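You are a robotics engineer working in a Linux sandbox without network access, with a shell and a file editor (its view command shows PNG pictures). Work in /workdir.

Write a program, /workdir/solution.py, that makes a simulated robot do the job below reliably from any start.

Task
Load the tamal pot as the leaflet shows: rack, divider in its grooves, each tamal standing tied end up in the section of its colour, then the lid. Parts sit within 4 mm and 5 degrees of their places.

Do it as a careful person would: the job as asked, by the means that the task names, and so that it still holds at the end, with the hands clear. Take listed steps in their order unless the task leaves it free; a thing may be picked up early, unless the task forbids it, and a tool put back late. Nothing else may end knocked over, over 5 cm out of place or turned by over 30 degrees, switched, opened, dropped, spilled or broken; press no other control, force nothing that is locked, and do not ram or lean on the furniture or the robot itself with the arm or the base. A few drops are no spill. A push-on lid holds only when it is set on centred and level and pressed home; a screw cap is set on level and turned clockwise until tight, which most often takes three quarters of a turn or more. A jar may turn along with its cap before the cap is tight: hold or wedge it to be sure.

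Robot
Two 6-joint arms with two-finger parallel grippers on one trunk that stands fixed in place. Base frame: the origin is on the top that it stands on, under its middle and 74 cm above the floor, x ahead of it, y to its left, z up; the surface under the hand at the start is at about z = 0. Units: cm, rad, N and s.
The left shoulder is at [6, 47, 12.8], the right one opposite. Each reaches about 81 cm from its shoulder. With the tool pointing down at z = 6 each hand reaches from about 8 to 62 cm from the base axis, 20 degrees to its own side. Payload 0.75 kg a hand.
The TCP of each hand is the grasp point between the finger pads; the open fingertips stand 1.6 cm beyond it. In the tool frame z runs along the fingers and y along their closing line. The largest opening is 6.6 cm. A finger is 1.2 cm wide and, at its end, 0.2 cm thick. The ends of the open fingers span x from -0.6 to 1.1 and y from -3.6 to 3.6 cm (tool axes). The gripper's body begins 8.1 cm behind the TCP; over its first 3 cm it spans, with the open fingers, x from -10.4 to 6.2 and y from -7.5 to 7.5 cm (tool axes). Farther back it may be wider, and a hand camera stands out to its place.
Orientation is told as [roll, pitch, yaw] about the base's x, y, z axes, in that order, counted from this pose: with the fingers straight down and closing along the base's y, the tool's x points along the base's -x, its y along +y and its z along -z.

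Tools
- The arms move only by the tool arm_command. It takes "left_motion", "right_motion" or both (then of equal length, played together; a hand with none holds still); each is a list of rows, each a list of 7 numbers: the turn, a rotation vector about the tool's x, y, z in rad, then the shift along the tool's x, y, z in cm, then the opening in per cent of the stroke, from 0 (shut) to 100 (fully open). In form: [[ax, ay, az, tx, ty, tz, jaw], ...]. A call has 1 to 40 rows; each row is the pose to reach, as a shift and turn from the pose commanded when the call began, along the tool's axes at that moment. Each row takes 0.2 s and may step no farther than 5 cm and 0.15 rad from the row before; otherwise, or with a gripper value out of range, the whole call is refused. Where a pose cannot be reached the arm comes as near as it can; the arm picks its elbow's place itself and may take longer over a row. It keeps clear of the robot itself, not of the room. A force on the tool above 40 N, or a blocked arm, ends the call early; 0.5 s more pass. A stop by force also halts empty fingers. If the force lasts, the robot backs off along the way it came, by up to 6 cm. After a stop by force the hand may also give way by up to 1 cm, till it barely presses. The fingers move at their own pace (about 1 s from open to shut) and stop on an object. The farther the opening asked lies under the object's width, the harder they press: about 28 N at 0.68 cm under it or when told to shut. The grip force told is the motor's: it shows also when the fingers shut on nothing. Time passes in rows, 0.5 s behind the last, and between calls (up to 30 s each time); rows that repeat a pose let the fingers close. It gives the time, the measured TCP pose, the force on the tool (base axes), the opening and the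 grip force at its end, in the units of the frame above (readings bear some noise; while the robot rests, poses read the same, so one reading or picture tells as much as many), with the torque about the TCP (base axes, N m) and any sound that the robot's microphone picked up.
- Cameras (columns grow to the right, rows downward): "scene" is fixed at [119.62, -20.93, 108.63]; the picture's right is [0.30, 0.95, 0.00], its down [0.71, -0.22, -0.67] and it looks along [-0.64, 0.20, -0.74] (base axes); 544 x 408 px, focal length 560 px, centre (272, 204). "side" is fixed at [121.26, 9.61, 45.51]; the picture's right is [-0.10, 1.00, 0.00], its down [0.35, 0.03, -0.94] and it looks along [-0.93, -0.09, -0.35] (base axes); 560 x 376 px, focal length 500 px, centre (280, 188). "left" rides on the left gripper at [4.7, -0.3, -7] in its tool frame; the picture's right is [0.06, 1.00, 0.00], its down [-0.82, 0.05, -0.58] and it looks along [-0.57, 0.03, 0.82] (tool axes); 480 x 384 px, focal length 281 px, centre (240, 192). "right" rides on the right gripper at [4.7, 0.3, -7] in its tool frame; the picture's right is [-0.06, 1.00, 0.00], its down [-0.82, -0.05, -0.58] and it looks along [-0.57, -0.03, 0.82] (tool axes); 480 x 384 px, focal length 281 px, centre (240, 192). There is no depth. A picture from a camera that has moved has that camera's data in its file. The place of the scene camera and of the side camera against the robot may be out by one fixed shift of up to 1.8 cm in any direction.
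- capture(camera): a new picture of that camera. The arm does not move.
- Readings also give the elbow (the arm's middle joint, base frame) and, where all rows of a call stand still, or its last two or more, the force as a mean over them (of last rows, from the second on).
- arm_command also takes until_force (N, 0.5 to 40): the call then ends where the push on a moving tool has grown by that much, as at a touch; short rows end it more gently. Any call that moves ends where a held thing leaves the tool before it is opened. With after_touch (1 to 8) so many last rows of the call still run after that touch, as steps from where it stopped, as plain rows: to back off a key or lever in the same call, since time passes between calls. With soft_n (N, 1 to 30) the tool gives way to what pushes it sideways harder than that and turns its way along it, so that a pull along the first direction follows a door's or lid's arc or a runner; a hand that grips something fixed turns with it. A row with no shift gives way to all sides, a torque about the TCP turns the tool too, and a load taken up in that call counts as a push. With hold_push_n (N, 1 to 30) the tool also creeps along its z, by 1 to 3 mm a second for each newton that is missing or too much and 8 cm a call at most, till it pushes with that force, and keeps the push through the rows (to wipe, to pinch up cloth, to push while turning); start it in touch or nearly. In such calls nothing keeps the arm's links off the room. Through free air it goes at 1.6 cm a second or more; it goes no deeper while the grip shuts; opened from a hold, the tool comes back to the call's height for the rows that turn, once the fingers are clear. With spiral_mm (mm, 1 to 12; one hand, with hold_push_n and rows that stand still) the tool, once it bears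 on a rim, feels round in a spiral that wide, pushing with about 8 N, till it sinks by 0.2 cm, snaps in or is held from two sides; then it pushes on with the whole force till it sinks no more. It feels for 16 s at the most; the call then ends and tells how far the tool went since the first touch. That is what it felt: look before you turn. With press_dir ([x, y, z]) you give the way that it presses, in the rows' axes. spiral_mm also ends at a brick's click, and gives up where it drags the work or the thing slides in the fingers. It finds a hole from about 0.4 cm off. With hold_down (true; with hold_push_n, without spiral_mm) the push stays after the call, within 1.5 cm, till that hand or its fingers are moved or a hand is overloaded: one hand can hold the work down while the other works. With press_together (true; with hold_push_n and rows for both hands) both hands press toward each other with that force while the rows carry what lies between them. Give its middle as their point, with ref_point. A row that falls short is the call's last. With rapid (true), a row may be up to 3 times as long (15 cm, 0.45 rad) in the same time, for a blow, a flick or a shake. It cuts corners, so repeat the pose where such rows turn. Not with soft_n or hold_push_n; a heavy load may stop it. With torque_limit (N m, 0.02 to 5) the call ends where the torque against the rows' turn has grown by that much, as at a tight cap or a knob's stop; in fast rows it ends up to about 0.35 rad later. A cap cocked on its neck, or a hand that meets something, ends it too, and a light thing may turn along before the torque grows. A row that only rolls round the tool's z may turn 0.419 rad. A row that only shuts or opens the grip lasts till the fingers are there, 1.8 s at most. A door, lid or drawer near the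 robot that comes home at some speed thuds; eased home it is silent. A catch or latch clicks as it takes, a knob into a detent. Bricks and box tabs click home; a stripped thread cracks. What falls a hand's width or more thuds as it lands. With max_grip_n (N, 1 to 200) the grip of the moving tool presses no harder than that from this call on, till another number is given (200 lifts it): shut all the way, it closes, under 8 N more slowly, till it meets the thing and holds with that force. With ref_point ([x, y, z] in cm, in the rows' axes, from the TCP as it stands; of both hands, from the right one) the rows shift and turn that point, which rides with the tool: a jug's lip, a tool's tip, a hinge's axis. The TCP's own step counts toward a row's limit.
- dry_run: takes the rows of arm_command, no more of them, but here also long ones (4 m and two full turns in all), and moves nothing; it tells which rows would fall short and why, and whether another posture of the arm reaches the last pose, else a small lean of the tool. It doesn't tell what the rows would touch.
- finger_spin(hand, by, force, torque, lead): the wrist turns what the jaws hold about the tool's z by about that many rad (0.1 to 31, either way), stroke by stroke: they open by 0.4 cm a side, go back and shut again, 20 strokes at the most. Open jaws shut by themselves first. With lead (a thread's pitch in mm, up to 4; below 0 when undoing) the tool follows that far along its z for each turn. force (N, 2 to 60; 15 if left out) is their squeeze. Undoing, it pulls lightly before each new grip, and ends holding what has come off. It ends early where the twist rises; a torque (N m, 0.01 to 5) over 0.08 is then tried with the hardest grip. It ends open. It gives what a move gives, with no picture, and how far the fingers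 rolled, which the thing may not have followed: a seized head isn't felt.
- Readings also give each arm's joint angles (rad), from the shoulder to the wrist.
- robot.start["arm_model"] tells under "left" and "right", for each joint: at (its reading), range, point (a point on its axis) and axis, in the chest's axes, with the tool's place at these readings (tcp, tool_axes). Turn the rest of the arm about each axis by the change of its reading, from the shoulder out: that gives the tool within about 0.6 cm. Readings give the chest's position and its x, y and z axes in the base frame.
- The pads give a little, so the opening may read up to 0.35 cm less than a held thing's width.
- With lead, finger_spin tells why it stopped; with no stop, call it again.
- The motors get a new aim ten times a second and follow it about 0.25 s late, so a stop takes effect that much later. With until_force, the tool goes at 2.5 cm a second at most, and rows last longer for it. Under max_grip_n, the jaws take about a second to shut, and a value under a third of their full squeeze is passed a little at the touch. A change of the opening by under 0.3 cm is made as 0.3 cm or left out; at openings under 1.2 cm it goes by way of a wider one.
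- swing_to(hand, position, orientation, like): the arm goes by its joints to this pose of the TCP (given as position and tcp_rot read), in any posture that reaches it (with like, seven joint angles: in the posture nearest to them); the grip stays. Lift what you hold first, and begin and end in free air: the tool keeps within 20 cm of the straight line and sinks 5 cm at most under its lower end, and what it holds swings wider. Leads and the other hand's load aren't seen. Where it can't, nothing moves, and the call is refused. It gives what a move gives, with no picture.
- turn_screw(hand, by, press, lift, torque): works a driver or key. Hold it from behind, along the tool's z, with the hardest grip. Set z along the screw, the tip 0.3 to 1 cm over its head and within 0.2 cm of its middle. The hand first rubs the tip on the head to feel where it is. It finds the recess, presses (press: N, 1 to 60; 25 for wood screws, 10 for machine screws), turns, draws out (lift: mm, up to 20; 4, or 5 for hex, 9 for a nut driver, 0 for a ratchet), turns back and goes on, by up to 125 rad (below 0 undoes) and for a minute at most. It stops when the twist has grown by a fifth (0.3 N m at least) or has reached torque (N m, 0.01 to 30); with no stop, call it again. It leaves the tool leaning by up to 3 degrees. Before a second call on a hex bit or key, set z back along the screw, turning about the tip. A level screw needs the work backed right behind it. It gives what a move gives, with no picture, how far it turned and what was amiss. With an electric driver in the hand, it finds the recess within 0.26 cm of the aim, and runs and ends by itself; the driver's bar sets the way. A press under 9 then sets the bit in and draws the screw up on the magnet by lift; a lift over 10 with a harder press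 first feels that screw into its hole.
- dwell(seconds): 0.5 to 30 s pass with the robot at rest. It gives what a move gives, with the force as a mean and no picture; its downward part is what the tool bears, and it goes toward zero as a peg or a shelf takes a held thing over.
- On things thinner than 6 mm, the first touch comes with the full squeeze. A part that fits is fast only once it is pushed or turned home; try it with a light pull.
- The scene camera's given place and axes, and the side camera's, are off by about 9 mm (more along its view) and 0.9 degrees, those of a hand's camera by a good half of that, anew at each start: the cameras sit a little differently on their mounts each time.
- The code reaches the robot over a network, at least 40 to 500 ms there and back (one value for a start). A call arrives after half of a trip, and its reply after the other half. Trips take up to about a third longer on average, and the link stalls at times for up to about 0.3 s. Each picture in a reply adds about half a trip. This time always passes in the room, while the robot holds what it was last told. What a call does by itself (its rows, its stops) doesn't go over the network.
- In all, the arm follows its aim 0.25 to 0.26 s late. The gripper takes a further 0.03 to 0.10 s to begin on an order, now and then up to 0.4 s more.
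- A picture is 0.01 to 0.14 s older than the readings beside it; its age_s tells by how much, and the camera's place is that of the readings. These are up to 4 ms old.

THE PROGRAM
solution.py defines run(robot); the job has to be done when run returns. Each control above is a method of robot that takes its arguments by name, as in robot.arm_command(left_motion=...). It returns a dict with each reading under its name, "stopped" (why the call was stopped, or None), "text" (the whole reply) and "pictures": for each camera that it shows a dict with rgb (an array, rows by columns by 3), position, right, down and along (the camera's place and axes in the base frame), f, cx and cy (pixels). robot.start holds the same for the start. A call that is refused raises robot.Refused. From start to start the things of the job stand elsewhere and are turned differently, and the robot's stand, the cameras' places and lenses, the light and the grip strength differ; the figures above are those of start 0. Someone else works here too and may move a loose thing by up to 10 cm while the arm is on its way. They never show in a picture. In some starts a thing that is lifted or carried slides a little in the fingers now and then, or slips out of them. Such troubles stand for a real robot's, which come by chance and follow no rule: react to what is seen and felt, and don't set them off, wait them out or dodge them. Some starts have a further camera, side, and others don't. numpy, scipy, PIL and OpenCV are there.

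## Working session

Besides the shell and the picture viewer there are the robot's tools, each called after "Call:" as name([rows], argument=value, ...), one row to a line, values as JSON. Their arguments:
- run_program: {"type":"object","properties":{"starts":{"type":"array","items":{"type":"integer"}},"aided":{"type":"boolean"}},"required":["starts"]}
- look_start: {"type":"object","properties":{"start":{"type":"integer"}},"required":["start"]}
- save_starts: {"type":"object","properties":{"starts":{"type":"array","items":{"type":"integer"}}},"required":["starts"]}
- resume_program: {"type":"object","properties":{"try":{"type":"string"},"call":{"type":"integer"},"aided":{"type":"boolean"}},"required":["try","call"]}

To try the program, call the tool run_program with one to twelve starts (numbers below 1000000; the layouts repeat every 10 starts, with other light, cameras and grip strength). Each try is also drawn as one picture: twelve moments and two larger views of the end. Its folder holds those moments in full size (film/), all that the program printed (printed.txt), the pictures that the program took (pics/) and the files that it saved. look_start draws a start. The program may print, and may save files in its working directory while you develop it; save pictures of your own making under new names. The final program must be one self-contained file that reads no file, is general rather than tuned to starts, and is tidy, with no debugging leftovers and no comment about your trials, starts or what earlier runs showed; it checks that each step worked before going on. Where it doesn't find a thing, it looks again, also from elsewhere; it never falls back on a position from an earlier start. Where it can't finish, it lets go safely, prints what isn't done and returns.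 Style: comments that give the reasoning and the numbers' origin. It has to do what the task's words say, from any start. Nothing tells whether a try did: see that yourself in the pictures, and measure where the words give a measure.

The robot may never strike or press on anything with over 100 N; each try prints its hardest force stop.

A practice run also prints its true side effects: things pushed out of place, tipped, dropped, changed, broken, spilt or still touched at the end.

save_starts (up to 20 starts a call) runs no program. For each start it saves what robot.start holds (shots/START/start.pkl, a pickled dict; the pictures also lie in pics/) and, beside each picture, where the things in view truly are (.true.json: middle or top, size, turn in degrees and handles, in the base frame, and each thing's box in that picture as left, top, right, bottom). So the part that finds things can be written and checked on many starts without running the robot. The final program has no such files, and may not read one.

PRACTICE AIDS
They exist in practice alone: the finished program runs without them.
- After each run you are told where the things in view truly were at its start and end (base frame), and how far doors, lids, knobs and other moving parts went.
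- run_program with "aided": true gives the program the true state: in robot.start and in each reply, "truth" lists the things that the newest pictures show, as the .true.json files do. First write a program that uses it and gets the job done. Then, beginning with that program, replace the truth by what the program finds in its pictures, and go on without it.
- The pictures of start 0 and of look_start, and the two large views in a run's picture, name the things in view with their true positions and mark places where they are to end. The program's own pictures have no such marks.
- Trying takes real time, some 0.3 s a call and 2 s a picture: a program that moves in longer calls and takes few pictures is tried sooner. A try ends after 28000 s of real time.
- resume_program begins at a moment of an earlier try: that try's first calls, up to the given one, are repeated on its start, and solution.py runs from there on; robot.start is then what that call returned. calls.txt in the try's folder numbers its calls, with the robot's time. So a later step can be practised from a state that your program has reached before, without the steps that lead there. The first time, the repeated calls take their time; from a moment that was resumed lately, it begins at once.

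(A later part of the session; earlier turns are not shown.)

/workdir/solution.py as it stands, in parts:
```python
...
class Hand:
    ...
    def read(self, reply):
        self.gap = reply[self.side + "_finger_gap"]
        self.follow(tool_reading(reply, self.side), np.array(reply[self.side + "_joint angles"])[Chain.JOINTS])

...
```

```bash
cd /workdir && cat src/p5_arm.py src/p6_plan.py
```

```text
# ---------------------------------------------------------------- the arms

def eased(count):
    """Steps from just above 0 to 1 that start and stop gently."""
    return (1 - np.cos(np.pi * np.arange(1, count + 1) / count)) / 2


class Arm:
    """Leads a hand to true poses, making up for its joints' friction and droop."""
    FRICTION = np.array([4.8, 10.0, 7.0, 2.5, 3.0, 4.0]) / 1000    # rad by which a moving joint trails its aim
    DROOP = np.array([0, 0.33, 0.3, 0.2, 0.2, 0]) / 1000           # rad per cm of lever
    STROKE, ROW = 6.6, 0.2
    # Balls (x, y, z, radius) in the tool's frame that cover a finger, with y from its gripping face,
    # and the rest of the hand: rail, camera, bracket and motors.
    FINGER = np.array([(0.45, 0.0, 1.1, 0.5), (0.35, 0.1, 0.2, 0.8), (0.3, 0.45, -1.2, 1.15), (0.3, 1.3, -3.4, 1.9),
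                       (0, 2.4, -6.0, 2.8)])
    PALM = np.array([(0, -5.5, -9.8, 2.3), (0, 0, -10.0, 3.0), (0, 5.5, -9.8, 2.3), (4.6, 0, -8.3, 1.8),
                     (-7.6, 0, -10.3, 3.0), (-4.0, 0, -12.0, 3.0), (0, 0, -14.5, 3.6)])

    def __init__(self, robot, belief, side):
        self.robot, self.side = robot, side
        self.hand = Hand(belief, robot.start, side)
        self.chain, self.fingers = self.hand.chain, Fingers(self.hand)
        self.opening, self.bias = self.hand.gap, np.zeros(6)
        self.aim = None                     # the commanded pose
        self.load = self.load_gap = None    # the part that the fingers closed on, and their gap then

    @property
    def pose(self):
        return self.hand.pose

    @property
    def holding(self):
        return bool(self.load) and self.hand.gap > self.load_gap / 2

    def balls(self, q, gap):
        """Balls that cover the whole arm at these motor angles."""
        tool, joints, axes = self.chain.forward(q + self.hand.errors(q))
        finger = self.FINGER + [0, gap / 2, 0, 0]
        hand = np.vstack([finger, finger * [1, -1, 1, 1], self.PALM])
        shoulder, elbow, wrist = joints[[1, 2, 4]]
        # The upper arm's bar ends 6 cm behind the elbow; nothing may reach across the hollow under it either.
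        bend = shoulder + turn(-0.2 * axes[1]) @ (elbow - shoulder)
        links = [np.c_[np.linspace(a, b, 8), np.full(8, radius)]
                 for a, b, radius in ((shoulder, bend, 3.0), (shoulder, elbow, 0.0), (elbow, wrist, 3.4))]
        return np.vstack([np.c_[tool(hand[:, :3]), hand[:, 3]], *links])

    def slack(self, pose):
        """How far the arm is from full stretch."""
        return self.chain.length - norm(pose(self.chain.wrist) - self.chain.shoulder)

    def reach(self, pose):
        """Motor angles for a pose, with the elbow up and the wrist bent down; or None."""
        if self.slack(pose) < 0.5:
            return None
        waist = -bearing(pose(self.chain.wrist) - self.chain.shoulder)
        roll = np.clip(wrap(waist + bearing(pose.R[:, 1]) - 90), -165, 165)
        return self.hand.angles_for(pose, np.radians([waist, 0, 80, 0, 85, roll]))

    def fix_aim(self):
        """Rows count from the commanded pose, which no reading tells; a short swing up or inward sets it."""
        here = self.chain.forward(self.hand.q)[0]
        inward = unit((self.chain.shoulder - here.t) * [1, 1, 0])
        for up, pull in ((1.5, 0), (1, 2), (0, 2), (1, -2), (0, 0), (-1, 1)):
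            aim = here.shifted(up * UP + pull * inward)
            if self.slack(aim) < min(1.0, self.slack(here)):
                continue
            try:
                self.hand.read(self.robot.swing_to(
                    hand=self.side, position=aim.t.tolist(), like=np.insert(self.hand.q, 2, 0.0).tolist(),
                    orientation=Rotation.from_matrix(aim.R @ FINGERS_DOWN).as_euler("xyz").tolist()))
            except self.robot.Refused:
                continue
            self.aim = aim
            return
        self.aim = here

    def send(self, poses, **options):
        steps = [self.aim.inverse() @ pose for pose in poses]
        rows = [np.r_[turn_vector(step.R), step.t, min(100.0, 100 * self.opening / self.STROKE)].tolist() for step in steps]
        try:
            reply = self.robot.arm_command(**{self.side + "_motion": rows}, **options)
        except self.robot.Refused as refusal:
            trouble = f"refused: {refusal}"
        else:
            self.hand.read(reply)
            self.reply = reply  #D
            self.aim = poses[-1]
            short = "out of reach" in reply["text"] or norm(self.aim.t - tool_reading(reply, self.side).t) > 5
            trouble = reply["stopped"] or short and "left short of its aim"
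        if trouble:
            self.fix_aim()
            raise Failed(f"the {self.side} arm was {trouble.split(';')[0]}")

    def play(self, aims, **options):
        """Send joint aims as rows, of which a call takes 40."""
        poses = [self.chain.forward(q)[0] for q in aims]
        for first in range(0, len(poses), 40):
            self.send(poses[first:first + 40], **options)

    def route(self, start, q, goal, speed=18.0):
        """Motor angles, a row apart, along a straight line on which the hand turns about the upright; or None."""
        swing = wrap(bearing(goal.R[:, 1]) - bearing(start.R[:, 1]))
        for yaw in (swing, swing - 360 * np.sign(swing)) if abs(swing) > 20 else (swing,):
            end = Pose(turn_z(-yaw) @ goal.R, goal.t)
            # A row may turn 0.15 rad; easing in and out makes the fastest row 1.6 times the mean.
            turning = np.hypot(np.radians(yaw), norm(turn_vector(start.R.T @ end.R)))
            count = int(np.ceil(1.6 * max(norm(goal.t - start.t) / (speed * self.ROW), turning / 0.115, 0.1)))
            angles = [q]
            for part in eased(count):
                pose = start.toward(end, part)
                next_q = self.hand.angles_for(Pose(turn_z(yaw * part) @ pose.R, pose.t), angles[-1])
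                if next_q is None or np.abs(next_q - angles[-1]).max() > 0.45:
                    break
                angles.append(next_q)
            else:
                return np.array(angles[1:])
        return None

    def swing(self, q, goal):
        """Motor angles, a row apart, that take each joint straight to its goal; or None."""
        end = self.reach(goal)
        if end is None:
            return None
        count = int(np.ceil(np.abs(end - q) @ [1.6, 1.6, 1.2, 1, 1, 1] / 0.085)) + 1
        return q + (end - q) * eased(count)[:, None]

    def drive(self, angles, learn=True, **options):
        """Run through motor angles. Each aim leads its joint by the friction, and lets off at the end."""
        q = self.hand.q
        lead, aims = np.zeros(6), []
        for target in angles:
            lead = np.clip(lead + 6 * (target - q), -self.FRICTION, self.FRICTION)
            rest = target + self.bias - self.DROOP * self.hand.levers(target)
            aims.append(rest + lead)
            q = target
        self.play(aims + [aims[-1]] * 2 + [rest], **options)
        if learn:
            # A joint that was pushed shows where its friction band lies; the arm's tremor allows only half a step.
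            pushed = np.abs(lead) > 0.6 * self.FRICTION
            self.bias += np.clip(q - self.hand.q, -0.02, 0.02) * np.where(pushed, 0.5, 0.2)

    def move(self, *goals, speed=18.0, **options):
        start, q, legs = self.pose, self.hand.q, []
        for goal in goals:
            legs.append(self.route(start, q, goal, speed))
            if legs[-1] is None:
                raise Failed(f"the {self.side} arm can't reach {goal.t.round(1)}")
            start, q = goal, legs[-1][-1]
        self.drive(np.vstack(legs), **options)

    def settle(self, goal, point=(0, 0, 0), within=0.1, tries=8):
        """Correct until a point of the tool's frame is that near its place, seen from above."""
        for _ in range(tries):
            miss = goal(point) - self.pose(point)
            askew = np.degrees(norm(turn_vector(goal.R @ self.pose.R.T)))
            if norm(miss[:2]) < within and abs(miss[2]) < 2.5 * within and askew < 0.5:
                return True
            self.move(goal, speed=5.0)
        return False

    def grip(self, opening, force=200.0):
        self.opening = opening
        self.send([self.aim] * 3, max_grip_n=force)
        return self.hand.gap

    def look(self):
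        data = self.robot.capture(camera=self.side)["pictures"][self.side]
        self.hand.follow(camera_reading(data) @ self.hand.mount.inverse(), self.hand.q)
        return Picture(data, self.hand.camera, self.fingers)


# ---------------------------------------------------------------- where the arms may go

Surroundings = collections.namedtuple("Surroundings", "cylinders balls ground")
# How a part is carried: by which arm, with the tool at which pose in its frame, and to which pose.
Plan = collections.namedtuple("Plan", "risk arm hold end", defaults=(None, None, None))


class Planner:
    """Chooses grips, viewpoints and ways by how much room they leave."""
    TRUNK = ((0, 0, 9, 6.0), (-1, 0, 35, 3.5), (-5, 0, 99, 3.5))    # upright cylinders, like a thing's BULK

    def __init__(self, things, arms):
        self.things, self.arms, self.fixtures = things, arms, list(self.TRUNK)

    def surroundings(self, arm, ignore=None, other_arm=True):
        """The cylinders (x, y, top, radius) and balls (x, y, z, radius) that an arm must avoid, and the ground."""
        carried = [each.load for each in self.arms]
        cylinders = [self.fixtures] + [thing.cylinders(thing.pose) for thing in self.things if thing not in (ignore, *carried)]
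        other = self.arms[arm is self.arms[0]]
        # A tamal may have rolled off the board.
        ground = min(BOARD, ignore.pose(ignore.HEIGHT / 2 * UP)[2] - 1.45) if ignore else BOARD
        return Surroundings(np.vstack(cylinders), other.balls(other.hand.q, other.hand.gap)[:None if other_arm else 0], ground)

    @staticmethod
    def room(arm, q, gap, surroundings, load=None):
        """The free distance round each ball of the arm and each slice of its load."""
        cylinders, others, ground = surroundings
        balls = arm.balls(q, gap)
        parts = np.c_[balls, np.zeros(len(balls))]
        if load:
            # A level slice is a disc; as the load tips, it turns into a ball.
            bulk = np.vstack([load.BULK, np.array(load.BULK) * [1, 1, 0, 1]])
            pose = arm.chain.forward(q + arm.hand.errors(q))[0] @ load.frame.local
            ball = bulk[:, 3] * np.sin(np.radians(pose.tilt))
            parts = np.vstack([parts, np.c_[pose(bulk[:, :3]), ball, bulk[:, 3] - ball]])
        beside = norm(parts[:, None, :2] - cylinders[:, :2]) - cylinders[:, 3] - parts[:, 4:]
        above = parts[:, 2:3] - cylinders[:, 2]
        free = np.minimum(np.maximum(beside, above), 0) + np.hypot(np.maximum(beside, 0), np.maximum(above, 0))
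        # The other arm's true place is less sure than a thing's, and the robot itself wants a berth there.
        between = norm(parts[:, None, :3] - others[:, :3]) - others[:, 3] - parts[:, 4:] - 2.0
        return np.c_[free, between, parts[:, 2] - ground].min(axis=1) - parts[:, 3]

    def risk(self, arm, pose, gap, surroundings):
        """Grows as a pose comes near things, full stretch or a joint's end; infinite if it can't be taken."""
        q = arm.reach(pose)
        if q is None or norm((pose.t - arm.chain.shoulder)[:2]) < 13:       # there the hand would meet its own arm
            return np.inf
        room = self.room(arm, q, gap, surroundings)
        ends = np.minimum(q - arm.chain.low, arm.chain.high - q)
        if room.min() < 0 or ends.min() < 0.02:
            return np.inf
        return np.exp(-room).sum() + 8 * np.exp(-arm.slack(pose) / 1.5) + 3 * np.exp(-ends / 0.07).sum()

    @staticmethod
    def lift(arm, part, tool):
        """How far a part goes straight up from this pose of the tool: by its LIFT, if the arm's reach allows."""
        return next((rise for rise in np.arange(part.LIFT, 2.5, -1.5) if arm.slack(tool.shifted(rise * UP)) > 1.5), 2.5)

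    def sidestep(self, arm, part):
        """The least level shift that takes a wide part out from under the pot's handle and off its neighbours."""
        own, others = part.cylinders(part.pose), self.surroundings(arm, part).cylinders
        shifts = grid(*[np.arange(-5, 5.1, 0.5)] * 2, [0])
        room = np.array([np.min(norm(own[:, None, :2] + shift[:2] - others[:, :2]) - own[:, 3:] - others[:, 3]) for shift in shifts])
        shifts = shifts[np.argsort(norm(shifts) + 5 * np.maximum(1.5 - room, 0))]
        return next((shift for shift in shifts if arm.slack(arm.pose.shifted(shift + part.LIFT * UP)) > 0.5), 0 * UP)

    def fetches(self, arm, part, start, holds, limit):
        """Those holds, with their risk, by which the arm can take up the part from that pose for less than the limit()."""
        around = self.surroundings(arm, part, other_arm=False)
        for hold, risk in holds:
            pick = start @ hold
            if abs(pick.R[2, 1]) < 0.5 and pick.R[2, 2] < -0.3:     # closing about level, and from above
                lift = self.lift(arm, part, pick)
                risk += part.LIFT - lift
                for pose in (pick, max(part.hover(start, hold), pick.shifted(lift * UP), key=lambda pose: pose.t[2])):
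                    if risk < limit():
                        risk += self.risk(arm, pose, part.opening(hold), around)
                if risk < limit():
                    yield hold, risk

    def stance(self, part, start, pot):
        """The best way to carry a part from that pose into the pot; the end is its pose in the pot's frame."""
        best, vessel = Plan(np.inf), pot.pose
        yaw = (vessel.inverse() @ start).yaw
        for arm in self.arms:
            around = self.surroundings(arm, part, other_arm=False)
            for hold, fetching in self.fetches(arm, part, start, part.holds(), lambda: best.risk):
                for seat in part.seats(yaw, hold):
                    risk = fetching + abs(wrap(seat.yaw - yaw)) / 90 * isinstance(part, (Rack, Lid))
                    for rise in (part.STAGES[0].height - part.REST, 0):
                        if risk < best.risk:
                            risk += self.risk(arm, (vessel @ seat @ hold).shifted(rise * UP), part.OPENING, around)
                    if risk < best.risk:
                        best = Plan(risk, arm, hold, seat)
        return best

    def footing(self, arm, tamal, holds, spots, pot, best=Plan(np.inf)):
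        """The best way to stand a tamal on one of the spots by one of the holds, or else to lay it there for a better hold."""
        @functools.cache
        def onward(x, y, yaw):
            return self.stance(tamal, Pose(turn_z(yaw), (x, y, BOARD)), pot).risk

        around = self.surroundings(arm, tamal, other_arm=bool(arm.load))._replace(ground=BOARD)
        for tip, (hold, fetching), spot in itertools.product((0, 1, -1), holds, spots):
            lying = abs(tip)
            room = np.min(norm(around.cylinders[:, :2] - spot) - around.cylinders[:, 3]) - 4 - 3 * lying
            attitude = Pose(turn(tip * np.pi / 2 * hold.R[:, 1]), 1.5 * lying * UP) @ Pose(t=-5 * lying * UP)
            for yaw in range(0, 360, 30) if room > 0 and (attitude @ hold).R[2, 2] < 0.1 else ():
                end = Pose(turn_z(yaw), (*spot, BOARD)) @ attitude
                # In the spots' middle it can't roll off the board if it topples.
                risk = fetching + 25 * lying + 3 * np.exp(-room) + norm(spot - np.mean(spots, axis=0)) / 3
                for rise in (0, self.lift(arm, tamal, end @ hold)):
                    if risk < best.risk:
                        risk += self.risk(arm, (end @ hold).shifted(rise * UP), tamal.opening(hold), around)
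                if risk < best.risk and not lying:
                    risk += onward(*spot, yaw % 180) / 2
                if risk < best.risk:
                    best = Plan(risk, arm, hold, end)
        return best

    def rescue(self, tamal, spots, pot):
        """The best way to take up a tamal in any attitude and give it a footing."""
        best = Plan(np.inf)
        for arm in self.arms:
            holds = sorted(self.fetches(arm, tamal, tamal.pose, tamal.rescue_holds(), lambda: best.risk), key=lambda hold: hold[1])
            best = self.footing(arm, tamal, holds[:30], spots, pot, best)
        return best

    def safest(self, arm, choices, keep_off=None):
        """Of (cost, pose) choices for an empty hand, the pose of least cost and risk.

        It keeps off the given balls instead of the other arm's present ones.
        """
        cylinders, others, ground = self.surroundings(arm)
        # There is no need for close quarters here, and the arm may not be calibrated yet.
        around = cylinders + [0, 0, 1.5, 1.5], (others if keep_off is None else keep_off) + [0, 0, 0, 1.5], ground
        best = (np.inf, None)
        for cost, pose in sorted(choices, key=lambda choice: choice[0]):
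            if cost < best[0]:
                best = min(best, (cost + self.risk(arm, pose, arm.STROKE, around), pose), key=lambda choice: choice[0])
        if best[1] is None:
            raise Failed(f"the {arm.side} hand finds no free place")
        return best[1]

    def viewpoint(self, arm, target, distance, lean=0, aside=0, keep_off=None):
        """A pose from which the hand's camera sees the target just above the fingertips.

        The hand leans about that much, and heads that far aside of straight away from its shoulder.
        """
        choices, mount = [], arm.hand.mount
        for turned, leaning, farther in itertools.product(range(-75, 76, 15), range(-30, 51, 10), (0, 4, 8, -4)):
            R = tool_axes(bearing(target - arm.chain.shoulder) + turned, leaning)
            pose = Pose(R, target - R @ (mount.t + (distance + farther) * mount.R @ unit(np.array([0, -0.15, 1]))))
            choices.append((abs(turned - aside) / 45 + abs(leaning - lean) / 25 + abs(farther) / 8, pose))
        return self.safest(arm, choices, keep_off)

    def parking(self, arm, place):
        """A raised pose near the hand's present one, but well away from a place."""
        choices, shoulder = [], arm.chain.shoulder * [1, 1, 0]
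        for turned, radius, height in itertools.product(range(-60, 61, 15), (25, 32, 40), (28, 34, 40)):
            way = bearing(arm.pose.t - shoulder) + turned
            pose = Pose(tool_axes(way, 20), shoulder + radius * heading(way) + height * UP)
            choices.append((norm(pose.t - arm.pose.t) / 20 + max(0, 30 - norm((pose.t - place)[:2])) / 2, pose))
        return self.safest(arm, choices)

    def way(self, arm, goal, speed):
        """Motor angles for the shortest way to a pose that leaves 2 cm, or else the roomiest one."""
        start, around, gap = arm.pose, self.surroundings(arm), max(arm.hand.gap, arm.opening)
        best = (-np.inf, None)
        for rise, pull, bend in [(None, 0, 0)] + list(itertools.product((0, 4, 9, 15), (0, 7, 14, -7), (0, 1))):
            stops = [goal]
            if rise is not None:
                # Up, across and down; a hand near full stretch has to draw in as it rises.
                top = max(start.t[2], goal.t[2]) + rise
                stops = [self.raised(arm, end, top, pull) for end in (start, goal)] + stops
            if any(stop is None for stop in stops) or (bend and arm.load and not isinstance(arm.load, Tamal)):
                continue
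            here, legs = start, [arm.hand.q[None]]
            for i, stop in enumerate(stops):
                leg = arm.swing(legs[-1][-1], stop) if bend and i == 1 else arm.route(here, legs[-1][-1], stop, speed)
                if leg is None:
                    break
                here = stop
                legs.append(leg)
            else:
                angles = np.vstack(legs)
                room = np.array([self.room(arm, q, gap, around, arm.load) for q in angles])
                # No part needs more room on the way than it has at an end.
                spare = (room - np.minimum(2.0, np.minimum(room[0], room[-1]) - 0.3)).min()
                if spare >= 0:
                    return angles[1:]
                if room.min() > min(0.5, room[0].min()) - 0.2 and spare > best[0]:
                    best = (spare, angles[1:])
        if best[1] is None:
            raise Failed(f"the {arm.side} arm finds no free way")
        return best[1]

    @staticmethod
    def raised(arm, pose, top, pull):
        """That pose at another height, drawn toward the shoulder by pull at least and as far as its reach demands."""
        inward = unit((arm.chain.shoulder - pose.t) * [1, 1, 0])
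        for more in range(0, 21, 2):
            stop = pose.shifted((top - pose.t[2]) * UP + (pull + more) * inward)
            if arm.slack(stop) > min(1.5, arm.slack(pose)) - 0.01:
                return stop
        return None
```

```bash
cd /workdir && cat src/p7_scout.py
```

```text
# ---------------------------------------------------------------- looking

class Scout:
    """Keeps the belief true to the room, and moves the empty hands to look where it has to."""
    WORK_AREA = (np.array([35.0, 0.0, 0.0]), 45.0)      # middle and radius of all that either arm reaches
    VIEWS = ((0, 0), (0, 50), (-25, 0), (0, -50))       # lean and heading; at a lean of -25 the camera looks straight down

    def __init__(self, robot):
        self.robot, self.belief, self.things = robot, Belief(), []
        self.arms = [Arm(robot, self.belief, side) for side in ("left", "right")]
        self.sight, self.planner = Sight(self.belief, self.things, self.arms), Planner(self.things, self.arms)
        self.cameras = {name: Frame(self.belief, camera_reading(data), spread_of(1.5, 0.8, 0.8))
                        for name, data in robot.start["pictures"].items() if name in ("scene", "side")}
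        self.pot, self.leaflet = Pot("pot"), Leaflet("leaflet")
        self.rack, self.divider, self.lid = Rack("rack"), Divider("divider"), Lid("lid")
        self.large = (self.pot, self.rack, self.divider, self.lid, self.leaflet)
        self.tamales = [Tamal(colour) for colour in COLOURS for _ in range(3)]
        self.calibrated, self.tuned = set(), set()      # arms whose camera's seat is known; whose joints' errors are too
        self.sure = set()       # things that a hand's camera has found, and that have been left alone since

    def other(self, arm):
        return self.arms[arm is self.arms[0]]

    def nearest_arm(self, place):
        return min(self.arms, key=lambda arm: norm(place - arm.chain.shoulder))

    def in_pot(self, part):
        return self.pot.pose.inverse() @ part.pose

    def over_pot(self, place):
        return self.pot in self.things and norm((place - self.pot.pose.t)[:2]) < Pot.BEAD + 0.5

    def put(self, thing, pose, spread, parent=None):
        """Believe that a thing has this pose in the room; from now on it moves with the parent."""
        local = parent.pose.inverse() @ pose if parent else pose
        if thing.frame is None:
            thing.frame = Frame(self.belief, local, spread, parent)
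        thing.frame.seat(local, spread, parent)
        if thing not in self.things:
            self.things.append(thing)

    def lose(self, thing):
        """No longer count on a thing's pose, which is kept only as a place to begin the search."""
        self.put(thing, thing.pose, spread_of(1, 1, 1))
        self.things.remove(thing)
        self.sure.discard(thing)

    # ------------------------------------------------------------ in one picture

    def doubt(self, picture, thing):
        """How far (cm) and by what turn (degrees) a thing may lie from where the picture should show it."""
        pose, twists = thing.frame.locate()
        twists = twists - picture.camera.locate()[1]
        shifts = twists[3:] + np.cross(twists[:3].T, pose(6 * UP)).T
        P = self.belief.P
        return np.sqrt(np.linalg.eigvalsh(shifts @ P @ shifts.T)[-1]), np.degrees(np.sqrt(twists[2] @ P @ twists[2]))

    def accept(self, picture, thing, pose):
        """Fit a thing near a pose. Gives the share of its outline that matches, or 0 if the belief rejects it."""
        before = self.belief.x.copy(), self.belief.P.copy()
        share, surprise = self.sight.fit(picture, thing, pose)
        note(thing.name, 'sh%.2f su%.1f' % (share, surprise), '' if share > thing.SHARE and surprise < 7 else 'REJ')  #D
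        if share > thing.SHARE and surprise < 7:
            return share
        self.belief.x, self.belief.P = before
        return 0

    def see(self, picture, thing):
        """Refine a thing's pose, as accept does. Gives 0 if the picture doesn't show it where it is believed to be."""
        shift, swing = self.doubt(picture, thing)
        # A hand that isn't calibrated yet sees things askew and at another height.
        rough = shift > 1.2
        matches = [self.sight.search(picture, thing, thing.pose.shifted(rise * UP), 0.2 + 3 * shift, min(8, 3 * swing, thing.SYMMETRY))
                   for rise in ((-3, -1.5, 0, 1.5, 3) if rough else (0,))]
        if rough:
            matches = [self.sight.climb([picture], thing, pose, 2) for _, pose in matches]
        score, pose = max(matches, key=lambda match: match[0])
        note('|see d%.2f sc%.2f' % (shift, score), '' if score > thing.SCORE else thing.name + ' NO')  #D
        return score > thing.SCORE and self.accept(picture, thing, pose)

    def discover(self, picture, thing, centre, reach, least=0.0):
        """Look for a standing thing anywhere within reach of a place; the match has to score that much at least."""
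        yaw = thing.pose.yaw if thing.frame else 0.0
        for score, pose in self.sight.scan(picture, thing, centre, reach, yaw):
            note('|disc', thing.name, 'sc%.2f' % score, pose.t[:2])  #D
            # From afar, chance matches reach 0.5 and true ones 0.6 or more.
            if score < max(least, thing.SCORE + 0.1 if picture.fingers else 0.55):
                break
            before = thing.frame and (thing.pose, thing.frame.parent, thing in self.things)
            self.put(thing, pose, spread_of([4, 4, 0.03], 0.1, 10 if thing.SYMMETRY else 0.1))
            if self.accept(picture, thing, pose):
                return True
            if before:
                self.put(thing, before[0], spread_of([0.5, 0.5, 0.1], 0.5, 2), before[1])
            if not (before and before[2]):
                self.things.remove(thing)
        return False

    def see_load(self, arm, pictures):
        """Find how the load lies in the fingers, in which it may have slid and swung about the closing line."""
        part, tool = arm.load, arm.pose
        closing, angles = tool.R[:, 1], np.arange(-14, 14.1, 1.0)
        shifts = grid(np.arange(-1.2, 1.21, 0.1), np.arange(-2.4, 0.81, 0.1)) @ [np.cross(closing, UP), UP]
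        poses = [part.pose.swung(closing * angle, tool(part.PAD)) for angle in np.radians(angles)]
        score, pose = self.sight.best(pictures, part, poses, shifts, 1, 0.06 * (norm(shifts) + 0.15 * np.abs(angles)[:, None]))
        change = tool.inverse() @ pose @ part.frame.local.inverse()
        moved = norm(change(part.PAD) - part.PAD) + 0.15 * change.tilt
        note('|load sc%.2f ang%.0f' % (score, change.tilt), change(part.PAD) - part.PAD)  #D
        if score < part.SCORE:
            return False
        slide, swing = 0.06 + moved / 2, np.radians(0.6 + 3 * moved)
        part.frame.loosen([slide, 0.02, slide, 0.003, swing, 0.003])
        guess, seen = tool.inverse() @ pose, False
        for picture in pictures:
            seen = self.accept(picture, part, part.pose if seen else arm.pose @ guess) or seen
        return seen

    def calibrate(self, arm, picture):
        """Find the camera's seat from where it shows the fingers."""
        shifts = grid(*[np.arange(-1.2, 1.21, 0.1)] * 3)
        scores = self.sight.scores(picture, arm.fingers, arm.pose, shifts, 1)
        if self.accept(picture, arm.fingers, arm.pose.shifted(shifts[scores >= 0.97 * scores.max()].mean(axis=0))):
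            self.calibrated.add(arm)

    # ------------------------------------------------------------ from several places

    def travel(self, arm, goal):
        arm.drive(self.planner.way(arm, goal, 12.0 if arm.load else 20.0))

    def make_way(self, arm, place):
        if norm((arm.pose.t - place)[:2]) < 20:
            self.travel(arm, self.planner.parking(arm, place))

    def fixed_picture(self, name):
        return Picture(self.robot.capture(camera=name)["pictures"][name], self.cameras[name])

    def view(self, arm, target, distance=26.0, lean=0, aside=0, keep_off=None):
        """Bring a hand's camera to bear on a point, and take a picture."""
        arm.opening = arm.STROKE
        self.travel(arm, self.planner.viewpoint(arm, target, distance, lean, aside, keep_off))
        picture = arm.look()
        if arm not in self.calibrated:
            self.calibrate(arm, picture)
        return picture

    def views(self, place):
        """Pictures of a place from several sides, as far as they can be had."""
        arm = self.nearest_arm(place)
        target = self.pot.pose(9 * UP) if self.over_pot(place) else place * [1, 1, 0] + (BOARD + 4) * UP
        with contextlib.suppress(Failed):
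            self.make_way(self.other(arm), place)
        for lean, aside in self.VIEWS:
            with contextlib.suppress(Failed):
                yield self.view(arm, target, 26, lean, aside)

    def leads(self, thing):
        """Places to look for a thing: where it was, where the fixed cameras show its like, then all over."""
        if thing.frame:
            yield thing.pose(thing.HEIGHT / 2 * UP)
        if thing.origin:
            yield from (thing.origin.t, self.pot.pose.t)
        for name in self.cameras:
            for _, pose in self.sight.scan(self.fixed_picture(name), thing, *self.WORK_AREA)[:2]:
                yield pose.t
        yield from grid((8, 30, 52), (-22, 0, 22), [BOARD])

    def hunt(self, pictures, part, place):
        """Look for a part that may have fallen into any attitude."""
        score, pose = self.sight.hunt(pictures, part, place, 16)
        note('|hunt', part.name, 'sc%.2f' % score, pose.t, 'axis', pose.R[:, 2])  #D
        if score < part.SCORE + 0.05:
            return False
        if isinstance(part, Tamal) and pose.tilt < 8:
            # It can't rest at so small a tilt, and its turn hardly shows.
            pose = Pose(turn_z((part.origin or part.pose).yaw), pose(6 * UP) - 6 * UP)
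        inside = self.over_pot(pose(part.HEIGHT / 2 * UP))
        self.put(part, pose, spread_of(0.25, 2, 5), self.pot.frame if inside else None)
        return True

    def find(self, thing):
        """Make sure of a thing's pose with a hand's camera."""
        may_have_fallen = isinstance(thing, Part) and thing.frame
        # One picture doesn't tell whether a tamal stands in the tray, on it or beside the board.
        needs_hunt = may_have_fallen and isinstance(thing, Tamal)
        if needs_hunt:
            self.lose(thing)
        for place in self.leads(thing):
            stills = []
            for picture in self.views(place):
                share = thing in self.things and self.see(picture, thing)
                # A fair match may lie at a wrong turn: the rack's outer holes repeat every 20 degrees.
                if not needs_hunt and (share > 0.8 or self.discover(picture, thing, place, 15) or share):
                    self.sure.add(thing)
                    return
                # Things that are known nearby tell just where the camera was.
                for near in sorted(self.sure, key=lambda near: norm(near.pose.t - place))[:3]:
                    self.see(picture, near)
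                stills.append(picture.still())
            if may_have_fallen and len(stills) > 1 and self.hunt(stills, thing, place):
                self.sure.add(thing)
                return
        raise Missing(f"the {thing.name} is nowhere to be seen")

    def glance(self):
        """Keep track from afar of the large things outside the pot, since someone may move them."""
        picture = self.fixed_picture("scene")
        for thing in self.large:
            if thing not in self.things and not thing.origin:
                self.discover(picture, thing, *self.WORK_AREA)
            elif thing in self.things and not thing.frame.parent:
                score = self.sight.search(picture, thing, thing.pose, 1.0)[0]
                note('|glance', thing.name, '%.2f' % score)  #D
                if score < 0.5 and self.discover(picture, thing, thing.pose.t, 12, score + 0.15):
                    self.sure.discard(thing)

    # ------------------------------------------------------------ getting to know the place

    def begin(self):
        """Find the large things roughly, from afar."""
        pictures = [Picture(self.robot.start["pictures"][name], camera) for name, camera in self.cameras.items()]
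        for thing in self.large:
            any(self.discover(picture, thing, *self.WORK_AREA) for picture in pictures)
        for arm in self.arms:
            arm.fix_aim()

    def tune(self, arm):
        """Calibrate an arm on the pot from three sides. A false match in one picture shows as a poor one in the others."""
        for least, turned in ((0.75, 0), (0.65, 20), (0.55, -20)):
            before = self.belief.x.copy(), self.belief.P.copy()
            self.calibrated.discard(arm)
            shares = [self.see(self.view(arm, self.pot.pose.t + 9 * UP, distance, lean, aside + turned), self.pot)
                      for distance, lean, aside in ((24, 0, 0), (30, 20, 35), (32, 30, -10))]
            if arm in self.calibrated and min(shares) > least:
                self.tuned.add(arm)
                return
            note('|RETUNE')  #D
            self.belief.x, self.belief.P = before
        self.lose(self.pot)
        raise Failed(f"the {arm.side} hand's camera doesn't show the pot and its fingers as it should")

    def survey(self):
        """Calibrate each arm, and count the tamales."""
        if self.pot not in self.things:
            self.find(self.pot)
        for arm in sorted(set(self.arms) - self.tuned, key=lambda arm: norm(self.pot.pose.t - arm.pose.t)):
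            self.tune(arm)
        self.sure.add(self.pot)
        while missing := [tamal for tamal in self.tamales if tamal not in self.things]:
            first = max(missing, key=lambda tamal: tamal.colour == "red")     # red is the surest from afar
            self.find(first)
            for aside in (-25, 25):
                known = [tamal for tamal in self.tamales if tamal in self.things]
                centre = np.mean([tamal.pose.t for tamal in known], axis=0)
                picture = self.view(self.nearest_arm(centre), centre + 5 * UP, aside=aside)
                for tamal in self.tamales:
                    if not (tamal in known and self.see(picture, tamal)):
                        self.discover(picture, tamal, centre, 15)
        self.square_tamales(picture)

    def square_tamales(self, picture):
        """Take the tamales' turn from the tray's rows; their nearly round outlines only tell the wider side."""
        steps = np.array([a.pose.t - b.pose.t for a, b in itertools.combinations(self.tamales, 2)])
        steps = steps[norm(steps) < 1.25 * np.sort(norm(steps))[5]]
        row = np.degrees(np.angle(np.sum((steps[:, 0] + 1j * steps[:, 1]) ** 4))) / 4
        yaw = max((row, row + 90), key=lambda yaw: sum(
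            self.sight.search(picture, tamal, Pose(turn_z(yaw), tamal.pose.t), 0.2)[0] for tamal in self.tamales))
        note('|yaw', yaw)  #D
        for tamal in self.tamales:
            tamal.frame.reorient(turn_z(yaw), spread_of(0, 0.3, 1.5))
            tamal.frame.loosen(spread_of([0.25, 0.25, 0], 0, 0))
            # The tray is part of the board; its pockets lie 6.5 cm apart.
            self.planner.fixtures.append((*tamal.pose.t[:2], BOARD + Tamal.POCKET, 4.7))
        self.sure.update(self.tamales)
```

```bash
cd /workdir && cat src/p8_job.py; cat dev/wrap.py dev/note.py
```

```text
# ---------------------------------------------------------------- the job

class Job(Scout):
    PATIENCE = 14       # steps in a row that bring no part home

    def __init__(self, robot):
        super().__init__(robot)
        self.batches = [[self.rack], [self.divider], *(self.tamales[k:k + 3] for k in (0, 3, 6)), [self.lid]]
        self.done, self.surveyed = set(), False
        self.stirred = False    # whether the tamales in the pot need another look

    # ------------------------------------------------------------ taking and letting go

    def post_watcher(self, arm, part, hold, end, target):
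        """A load hides its goal from its own hand's camera, so the other hand watches from the side."""
        poses = [(pose @ hold).shifted(rise * UP) for pose in (part.pose, end) for rise in (0, max(part.LIFT, 8))]
        angles = [q for q in map(arm.reach, poses) if q is not None] + [arm.hand.q]
        keep_off = np.vstack([arm.balls(q, part.OPENING) for q in angles] + [(*target + 7 * UP, 9)])
        return self.view(self.other(arm), target, 30, 30, 0, keep_off)

    def pick(self, arm, part, hold):
        """Close on a part and lift it. It is looked at again at each step, since it may have been moved."""
        arm.opening = part.opening(hold)
        self.travel(arm, part.hover(part.pose, hold))
        self.sure.discard(part)
        if not self.see(arm.look(), part):
            raise Failed(f"the {part.name} is no longer where it was")
        arm.settle(part.hover(part.pose, hold), part.PAD, 0.25)
        arm.move(part.pose @ hold, speed=6.0)
        self.see(arm.look(), part)
        arm.settle(part.pose @ hold, part.PAD, 0.13, 5)
        gap = arm.grip(0.0, part.FORCE)
        note('|gap', gap)  #D
        if not part.GAPS[0] < gap < part.GAPS[1]:
            raise Failed(f"the fingers didn't close on the {part.name}")
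        aside = 0 * UP if part.frame.parent or part in self.tamales else self.planner.sidestep(arm, part)
        arm.load, arm.load_gap, part.origin = part, gap, part.pose.shifted(aside)
        self.put(part, part.pose, spread_of(0.15, 1.5, 1.5), arm.hand)
        pinch = part.frame.local.inverse()(part.PAD)
        way = [1.2 * UP] * bool(aside.any()) + [aside + self.planner.lift(arm, part, arm.pose) * UP]
        arm.move(*map(arm.pose.shifted, way), speed=7.0)
        self.check_load(arm, [arm.look()])
        if norm(part.frame.local(pinch) - part.PAD) > 0.9:
            raise Failed(f"the {part.name} has slid too far to be carried")

    def check_load(self, arm, pictures):
        """A tamal may be hard to see down in the pot, but it keeps the fingers apart."""
        part = arm.load
        note('|gap', arm.hand.gap)  #D
        if not arm.holding:
            raise Failed(f"the {part.name} has slipped out")
        if not self.see_load(arm, pictures) and not isinstance(part, Tamal):
            raise Failed(f"the {part.name} isn't seen in the fingers")

    def carrying(self, arm, pose):
        """The tool's pose that gives the load this pose."""
        return pose @ arm.load.frame.local.inverse()

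    def let_go(self, arm, pose, parent=None):
        """Open, and draw the fingers up off the load, which comes to rest at that pose."""
        part, arm.load = arm.load, None
        self.put(part, pose, spread_of([0.2, 0.2, 0.1], 1, 2), parent)
        arm.grip(max(part.OPENING, arm.hand.gap + 1.15))
        arm.move(part.hover(pose, pose.inverse() @ arm.pose), speed=6.0)

    def arrived(self, arm, pose, goal):
        """Whether the load, at that pose, has come down to its goal. One that is held up also wedges the fingers apart."""
        return (arm.holding and arm.hand.gap < arm.load_gap + 0.4
                and pose.t[2] < goal.t[2] + arm.load.HANG and (goal.inverse() @ pose).tilt < 3.5)

    def set_down(self, arm, pose):
        """Bring the load to rest at a pose on the board, or where it was taken from."""
        part = arm.load
        self.see_load(arm, [arm.look()])
        if norm((part.pose.t - pose.t)[:2]) > 1.5:
            tool = self.carrying(arm, pose)
            self.travel(arm, tool.shifted(self.planner.lift(arm, part, tool) * UP))
            self.see_load(arm, [arm.look()])
        # A tamal may catch on its pocket's edge; then it is raised and lowered again.
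        for attempt in range(3):
            if attempt:
                arm.move(arm.pose.shifted(2.5 * UP), speed=5.0)
            for height in (2.5, -0.1):
                if part.pose.t[2] > pose.t[2] + height:
                    self.see(self.other(arm).look(), part)
                    arm.settle(self.carrying(arm, pose).shifted((part.pose.t[2] - pose.t[2]) * UP), part.frame.local.t, 0.18, 3)
                    arm.move(self.carrying(arm, pose).shifted(height * UP), speed=4.0, learn=False)
                    self.see_load(arm, [arm.look()])
            note('|down', part.pose.t - pose.t, (pose.inverse() @ part.pose).tilt)  #D
            if not arm.holding or self.arrived(arm, part.pose, pose):
                break
        self.let_go(arm, pose, self.pot.frame if self.over_pot(pose.t) else None)

    def free(self, arm):
        """Leave the hand empty, open and raised, whatever has gone wrong. A load goes back where it came from."""
        if arm.holding:
            with contextlib.suppress(Failed):
                self.set_down(arm, arm.load.origin)
        if arm.holding:
            with contextlib.suppress(Failed):
                arm.move(arm.pose.shifted((BOARD - arm.load.pose.t[2]) * UP), speed=3.0, learn=False, until_force=10)
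        if arm.load:
            self.lose(arm.load)
            arm.load = None
        with contextlib.suppress(Failed):
            if arm.opening == 0:
                arm.grip(max(Tamal.OPENING, arm.hand.gap + 1.15))
            if arm.pose.t[2] < 16:
                arm.move(arm.pose.shifted(5 * UP), speed=6.0)

    # ------------------------------------------------------------ into the pot; poses are in the pot's frame

    def watch(self, arm, entering=False):
        """Look at the load and the pot from both hands."""
        pictures = [self.other(arm).look(), arm.look()]
        self.pot.frame.loosen(spread_of([0.03, 0.03, 0], 0, 0.2))
        if not any([self.see(picture, self.pot) for picture in pictures]) and entering:
            self.sure.discard(self.pot)
            raise Failed("the pot is no longer where it was")
        if arm.load is self.divider:
            self.rack.frame.loosen(spread_of([0.08, 0.08, 0], 0.2, 0.5))
            for picture in pictures:
                self.see(picture, self.rack)
        self.check_load(arm, pictures)
        pose = self.in_pot(arm.load)  #D
        note('|at', pose.t, 'tilt', np.degrees(pose.R[:2, 2]), 'yaw %.1f' % pose.yaw, arm.reply[arm.side + '_force'])  #D

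    def loading(self, arm, pose):
        return self.carrying(arm, self.pot.pose @ pose)

    def staged(self, arm, seat, stage):
        """The load's pose at the end of a stage."""
        outward = -unit(seat.R @ arm.load.frame.local.inverse().t * [1, 1, 0])
        place = self.in_pot(self.rack)(Rack.HEIGHT * UP) if stage.on_post else seat.t
        return Pose(turn(np.cross(UP, outward) * np.radians(stage.tilt)) @ seat.R,
                    place * [1, 1, 0] + stage.shift * outward + stage.height * UP)

    def sink(self, arm, start, end, circle):
        """Lower the load. Circling lets it find its way past an edge before it bears on it hard."""
        if circle:
            count, angles = int((start.t[2] - end.t[2]) / 0.05), [arm.hand.q]
            for k in range(1, count + 1):
                pose = start.toward(end, k / count).shifted(circle * min(1, k / 3, (count - k) / 3) * heading(55 * k))
                angles.append(arm.hand.angles_for(self.loading(arm, pose), angles[-1]))
                if angles[-1] is None:
                    raise Failed(f"the {arm.side} arm can't reach into the pot")
            arm.drive(angles[1:], learn=False)
            return
        # The arm gives 7 N for each cm that it is held up, so a long way down needs a guard.
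        guard = dict(until_force=18) if start.t[2] - end.t[2] > 3 else {}
        for _ in range(3):
            arm.move(self.loading(arm, end), speed=5.0, learn=False, **guard)
            if abs(self.in_pot(arm.load).t[2] - end.t[2]) < 0.25:
                return

    def land(self, arm, seat):
        """Set the load down from just above its seat. True if it has come to rest there."""
        part, last = arm.load, arm.load.STAGES[-1]
        arm.settle(self.loading(arm, self.staged(arm, seat, last)), part.frame.local.t, part.PLAY, 3)
        for _ in range(2):
            for _ in range(5):
                arm.move(self.loading(arm, seat), speed=3.0, learn=False)
                miss = self.in_pot(part).t - seat.t
                note('|land', miss)  #D
                if miss[2] < 0.4 * part.HANG and norm(miss[:2]) < part.PLAY:
                    break
            if last.watched:
                self.watch(arm)
            if not self.arrived(arm, self.in_pot(part), seat):
                return False
            if norm((self.in_pot(part).t - seat.t)[:2]) < part.PLAY + 0.06:
                break
        return True

    def insert(self, arm, seat):
        """Lower the load to its seat in stages; where it catches, draw back, level it and begin again."""
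        part, entry = arm.load, arm.load.STAGES[0]
        self.travel(arm, self.loading(arm, self.staged(arm, seat, entry)))
        for attempt in range(part.ATTEMPTS):
            self.watch(arm, entering=True)
            start = self.staged(arm, seat, entry)
            arm.settle(self.loading(arm, start), part.frame.local.t, part.AIM)
            for stage in part.STAGES[1:]:
                end = self.staged(arm, seat, stage)
                note('|to', end.t)  #D
                self.sink(arm, start, end, stage.circle * (1 + attempt / 10))
                if stage.watched:
                    self.watch(arm)
                if not self.arrived(arm, self.in_pot(part), end):
                    break
                start = end
            else:
                if self.land(arm, seat):
                    return
            note('|CAUGHT')  #D
            arm.move(arm.pose.shifted((entry.height - self.in_pot(part).t[2]) * UP), speed=4.0)
        raise Failed(f"the {part.name} doesn't go in")

    # ------------------------------------------------------------ the steps

    def load(self, part, plan):
        """Bring a part home, and see that it sits right once the fingers are off it."""
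        _, arm, hold, seat = plan
        note('\n== %s risk %.1f %s yaw %.0f lean %.0f seat %.0f' % (part.name, plan.risk, arm.side, bearing((part.pose @ hold).R[:, 1]) - 90, 180 - hold.tilt, seat.yaw), part.pose.t)  #D
        if not self.see(self.post_watcher(arm, part, hold, self.pot.pose @ seat, self.pot.pose(12 * UP)), self.pot):
            self.sure.discard(self.pot)
            raise Failed("the pot is no longer where it was")
        self.pick(arm, part, hold)
        self.stirred = part in self.tamales
        self.insert(arm, seat)
        pose = self.in_pot(part)
        self.let_go(arm, self.pot.pose @ Pose(turn_z(pose.yaw), (*pose.t[:2], part.REST)), self.pot.frame)
        seen = [self.see(picture, part) for picture in (self.other(arm).look(), arm.look())]
        pose = self.in_pot(part)
        note('|home', pose.t, 'tilt', np.degrees(pose.R[:2, 2]), 'yaw %.1f' % pose.yaw)  #D
        if not any(seen) or not part.is_home(pose):
            raise Failed(f"the {part.name} isn't seen to sit right")
        self.done.add(part)
        self.stirred = part in self.tamales and self.done.issuperset(self.tamales)

    def rescue(self, tamal):
        """Stand a tamal that can't go straight into the pot on a free spot of the board. False if it can't be had."""
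        # The board has no hollows, so what lies between two things' places is on it.
        places = [self.pot.pose.t] + [(part.origin or part.pose).t for part in (self.rack, self.divider, self.lid) if part.frame]
        spots = [(a + b)[:2] / 2 for a, b in itertools.combinations_with_replacement(places, 2)]
        risk, arm, hold, end = self.planner.rescue(tamal, spots, self.pot)
        if arm:
            note('\n== RESCUE %s risk %.1f %s lean %.0f at %.1f tool' % (tamal.name, risk, arm.side, 180 - hold.tilt, hold(tamal.PAD)[2]), (tamal.pose @ hold).R[:, 2], 'end', end.t, end.tilt, (end @ hold).R[:, 2])  #D
            self.post_watcher(arm, tamal, hold, end, end.t + 5 * UP)
            self.pick(arm, tamal, hold)
            # It swings in the fingers as it comes off its support, so the true hold may call for another end.
            self.set_down(arm, self.planner.footing(arm, tamal, [(tamal.frame.local.inverse(), 0)], spots, self.pot).end or end)
        return bool(arm)

    def inspect(self):
        """See that the tamales in the pot still stand in their places; any other is to be done again."""
        unseen = self.done.intersection(self.tamales)
        for picture in self.views(self.pot.pose.t) if unseen else ():
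            self.see(picture, self.pot)
            for tamal in [tamal for tamal in self.tamales if tamal in unseen]:
                tamal.frame.loosen(spread_of([0.1, 0.1, 0], 1, 0))
                if self.see(picture, tamal) and tamal.is_home(self.in_pot(tamal)):
                    unseen.remove(tamal)
            if not unseen:
                break
        self.done -= unseen
        self.sure -= unseen
        self.stirred = False

    def allot_slots(self, batch):
        """Fill a row from far to near, so that the hand never passes low over the earlier ones."""
        section = self.pot.pose @ batch[0].section
        free = [slot for slot in Tamal.SLOTS if slot not in [tamal.slot for tamal in self.done.intersection(batch)]]
        for tamal in set(batch) - self.done:
            shoulder = self.nearest_arm(tamal.pose.t).chain.shoulder
            if tamal.frame.parent:
                tamal.slot = min(free, key=lambda slot: norm(section((*slot, 0)) - tamal.pose.t))
            else:
                tamal.slot = max(free, key=lambda slot: norm(section((*slot, 0)) - shoulder))

    def step(self):
        """Do the next thing that the leaflet's order and the present state call for."""
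        if not self.surveyed:
            self.survey()
            self.surveyed = True
        self.glance()
        batch = next(batch for batch in self.batches if not self.done.issuperset(batch))
        waiting = [part for part in batch if part not in self.done]
        for thing in (self.pot, *waiting):
            if thing not in self.sure:
                self.find(thing)
        tamales = batch[0] in self.tamales
        if tamales:
            self.allot_slots(batch)
        for part in waiting:
            if part.is_home(self.in_pot(part)):
                self.done.add(part)
                return
        strays = [part for part in waiting if tamales and (part.frame.parent or part.pose.tilt > 20)]
        if any(self.rescue(tamal) for tamal in strays):
            return
        if self.stirred:
            self.inspect()
            return
        plans = {part: self.planner.stance(part, part.pose, self.pot) for part in waiting if part not in strays}
        # One that has been handled before may stand less safely, so it goes first.
        part = min(plans, key=lambda part: plans[part].risk - 20 * bool(part.origin), default=None)
        if part and plans[part].arm:
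            self.load(part, plans[part])
        elif not (tamales and any(self.rescue(tamal) for tamal in plans)):
            self.sure -= set(waiting)
            # The elbow passes close over the leaflet, whose bulk is drawn generously.
            self.leaflet.berth = max(-0.5, self.leaflet.berth - 0.5)
            raise Failed(f"no arm can take the {waiting[0].name}")

    def work(self):
        idle = most = 0
        while self.lid not in self.done and idle < self.PATIENCE:
            try:
                self.step()
            except Failed as trouble:
                note('\nTROUBLE')  #D
                print(f"Beginning anew: {trouble}.")
                for arm in self.arms:
                    self.free(arm)
            idle = 0 if len(self.done) > most else idle + 1
            most = max(most, len(self.done))

    def finish(self):
        """Take the hands away, and tell how far the job has got."""
        for arm in self.arms:
            self.free(arm)
            with contextlib.suppress(Failed):
                self.make_way(arm, self.pot.pose.t if self.pot.frame else self.WORK_AREA[0])
        undone = [part.name for batch in self.batches for part in batch if part not in self.done]
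        print("Not in place: " + ", ".join(undone) + "." if undone else "The pot is loaded and closed.")


def run(robot):
    job = Job(robot)
    job.begin()
    try:
        job.work()
    except Missing as missing:
        print(f"Giving up: {missing}.")
    job.finish()


# ---- development wrapper: logs every call so that it can be replayed offline
import pickle as _pk, time as _tm, traceback as _tb
class _Logged:
    def __init__(s,robot): s._r=robot; s.start=robot.start; s.Refused=robot.Refused; s.log=[]
    def __getattr__(s,name):
        f=getattr(s._r,name)
        def call(**kw):
            try: r=f(**kw)
            except s.Refused as e:
                s.log.append((name,kw,'REFUSED '+str(e))); print('REFUSED',name,str(e)[:120]); raise
            s.log.append((name,kw,r))
            if r.get('stopped'): print('STOP',r['stopped'].split(';')[0])
            return r
        return call
_run=run
def run(robot):
    global ROBOT
    ROBOT=L=_Logged(robot); t=_tm.process_time()
    try: _run(L)
    except Exception: print(_tb.format_exc())
    finally:
        print('calls',len(L.log),'cpu %.0f'%(_tm.process_time()-t))
        open('notes.txt','w').write(''.join(_notes)+'\n')
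        _pk.dump(dict(start=dict(robot.start),log=[(n,k,r if isinstance(r,str) else dict(r)) for n,k,r in L.log]),open('log.pkl','wb'))

np.set_printoptions(precision=2,suppress=True,linewidth=200)
_seen=[-1]; _notes=[]; _print=print
def note(*a):
    n=len(ROBOT.log)
    if n!=_seen[0]: _notes.append('\n%d'%n); _seen[0]=n
    _notes.append(' '+' '.join(map(str,a)))
    if globals().get('ECHO'): _print(''.join(_notes),end=''); _notes.clear()
def print(*a,**k):
    note('\n!!',*a); _print(len(ROBOT.log),*a)
```

```bash
cd /workdir && cat > src/p0_doc.py <<'EOF'
"""Load the tamal pot as its leaflet shows: rack, divider, the green, red and pink tamales, lid.

The fits leave about a millimetre, while the arms' readings are off by several millimetres and
degrees. So nothing is placed by the readings alone. The outlines of the known shapes are fitted to
the pictures, which finds the things and calibrates the arms and cameras in one estimate. One hand
carries a part while the other watches it from the side; every grip, descent and release is
checked, and after any trouble the hands are freed, the part is looked for and the step begins anew.

Lengths are in cm and angles in degrees, except for joint angles and rotation vectors (rad).
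"""
EOF
cat > final.sh <<'EOF'
#!/bin/sh
# the clean program: sources without the debug lines
cd /workdir; cat src/p[0-9]*.py | grep -v '#D$' > solution.py
EOF
chmod +x final.sh && ./final.sh && python3 -c "import ast,sys; ast.parse(open('solution.py').read())" && grep -n 'note(\|\.reply\|truth\|open(' solution.py; wc solution.py; awk 'length>130' solution.py | wc -l; awk 'length>120' solution.py | wc -l
```

```text
  2052  13409 108208 solution.py
6
30
```

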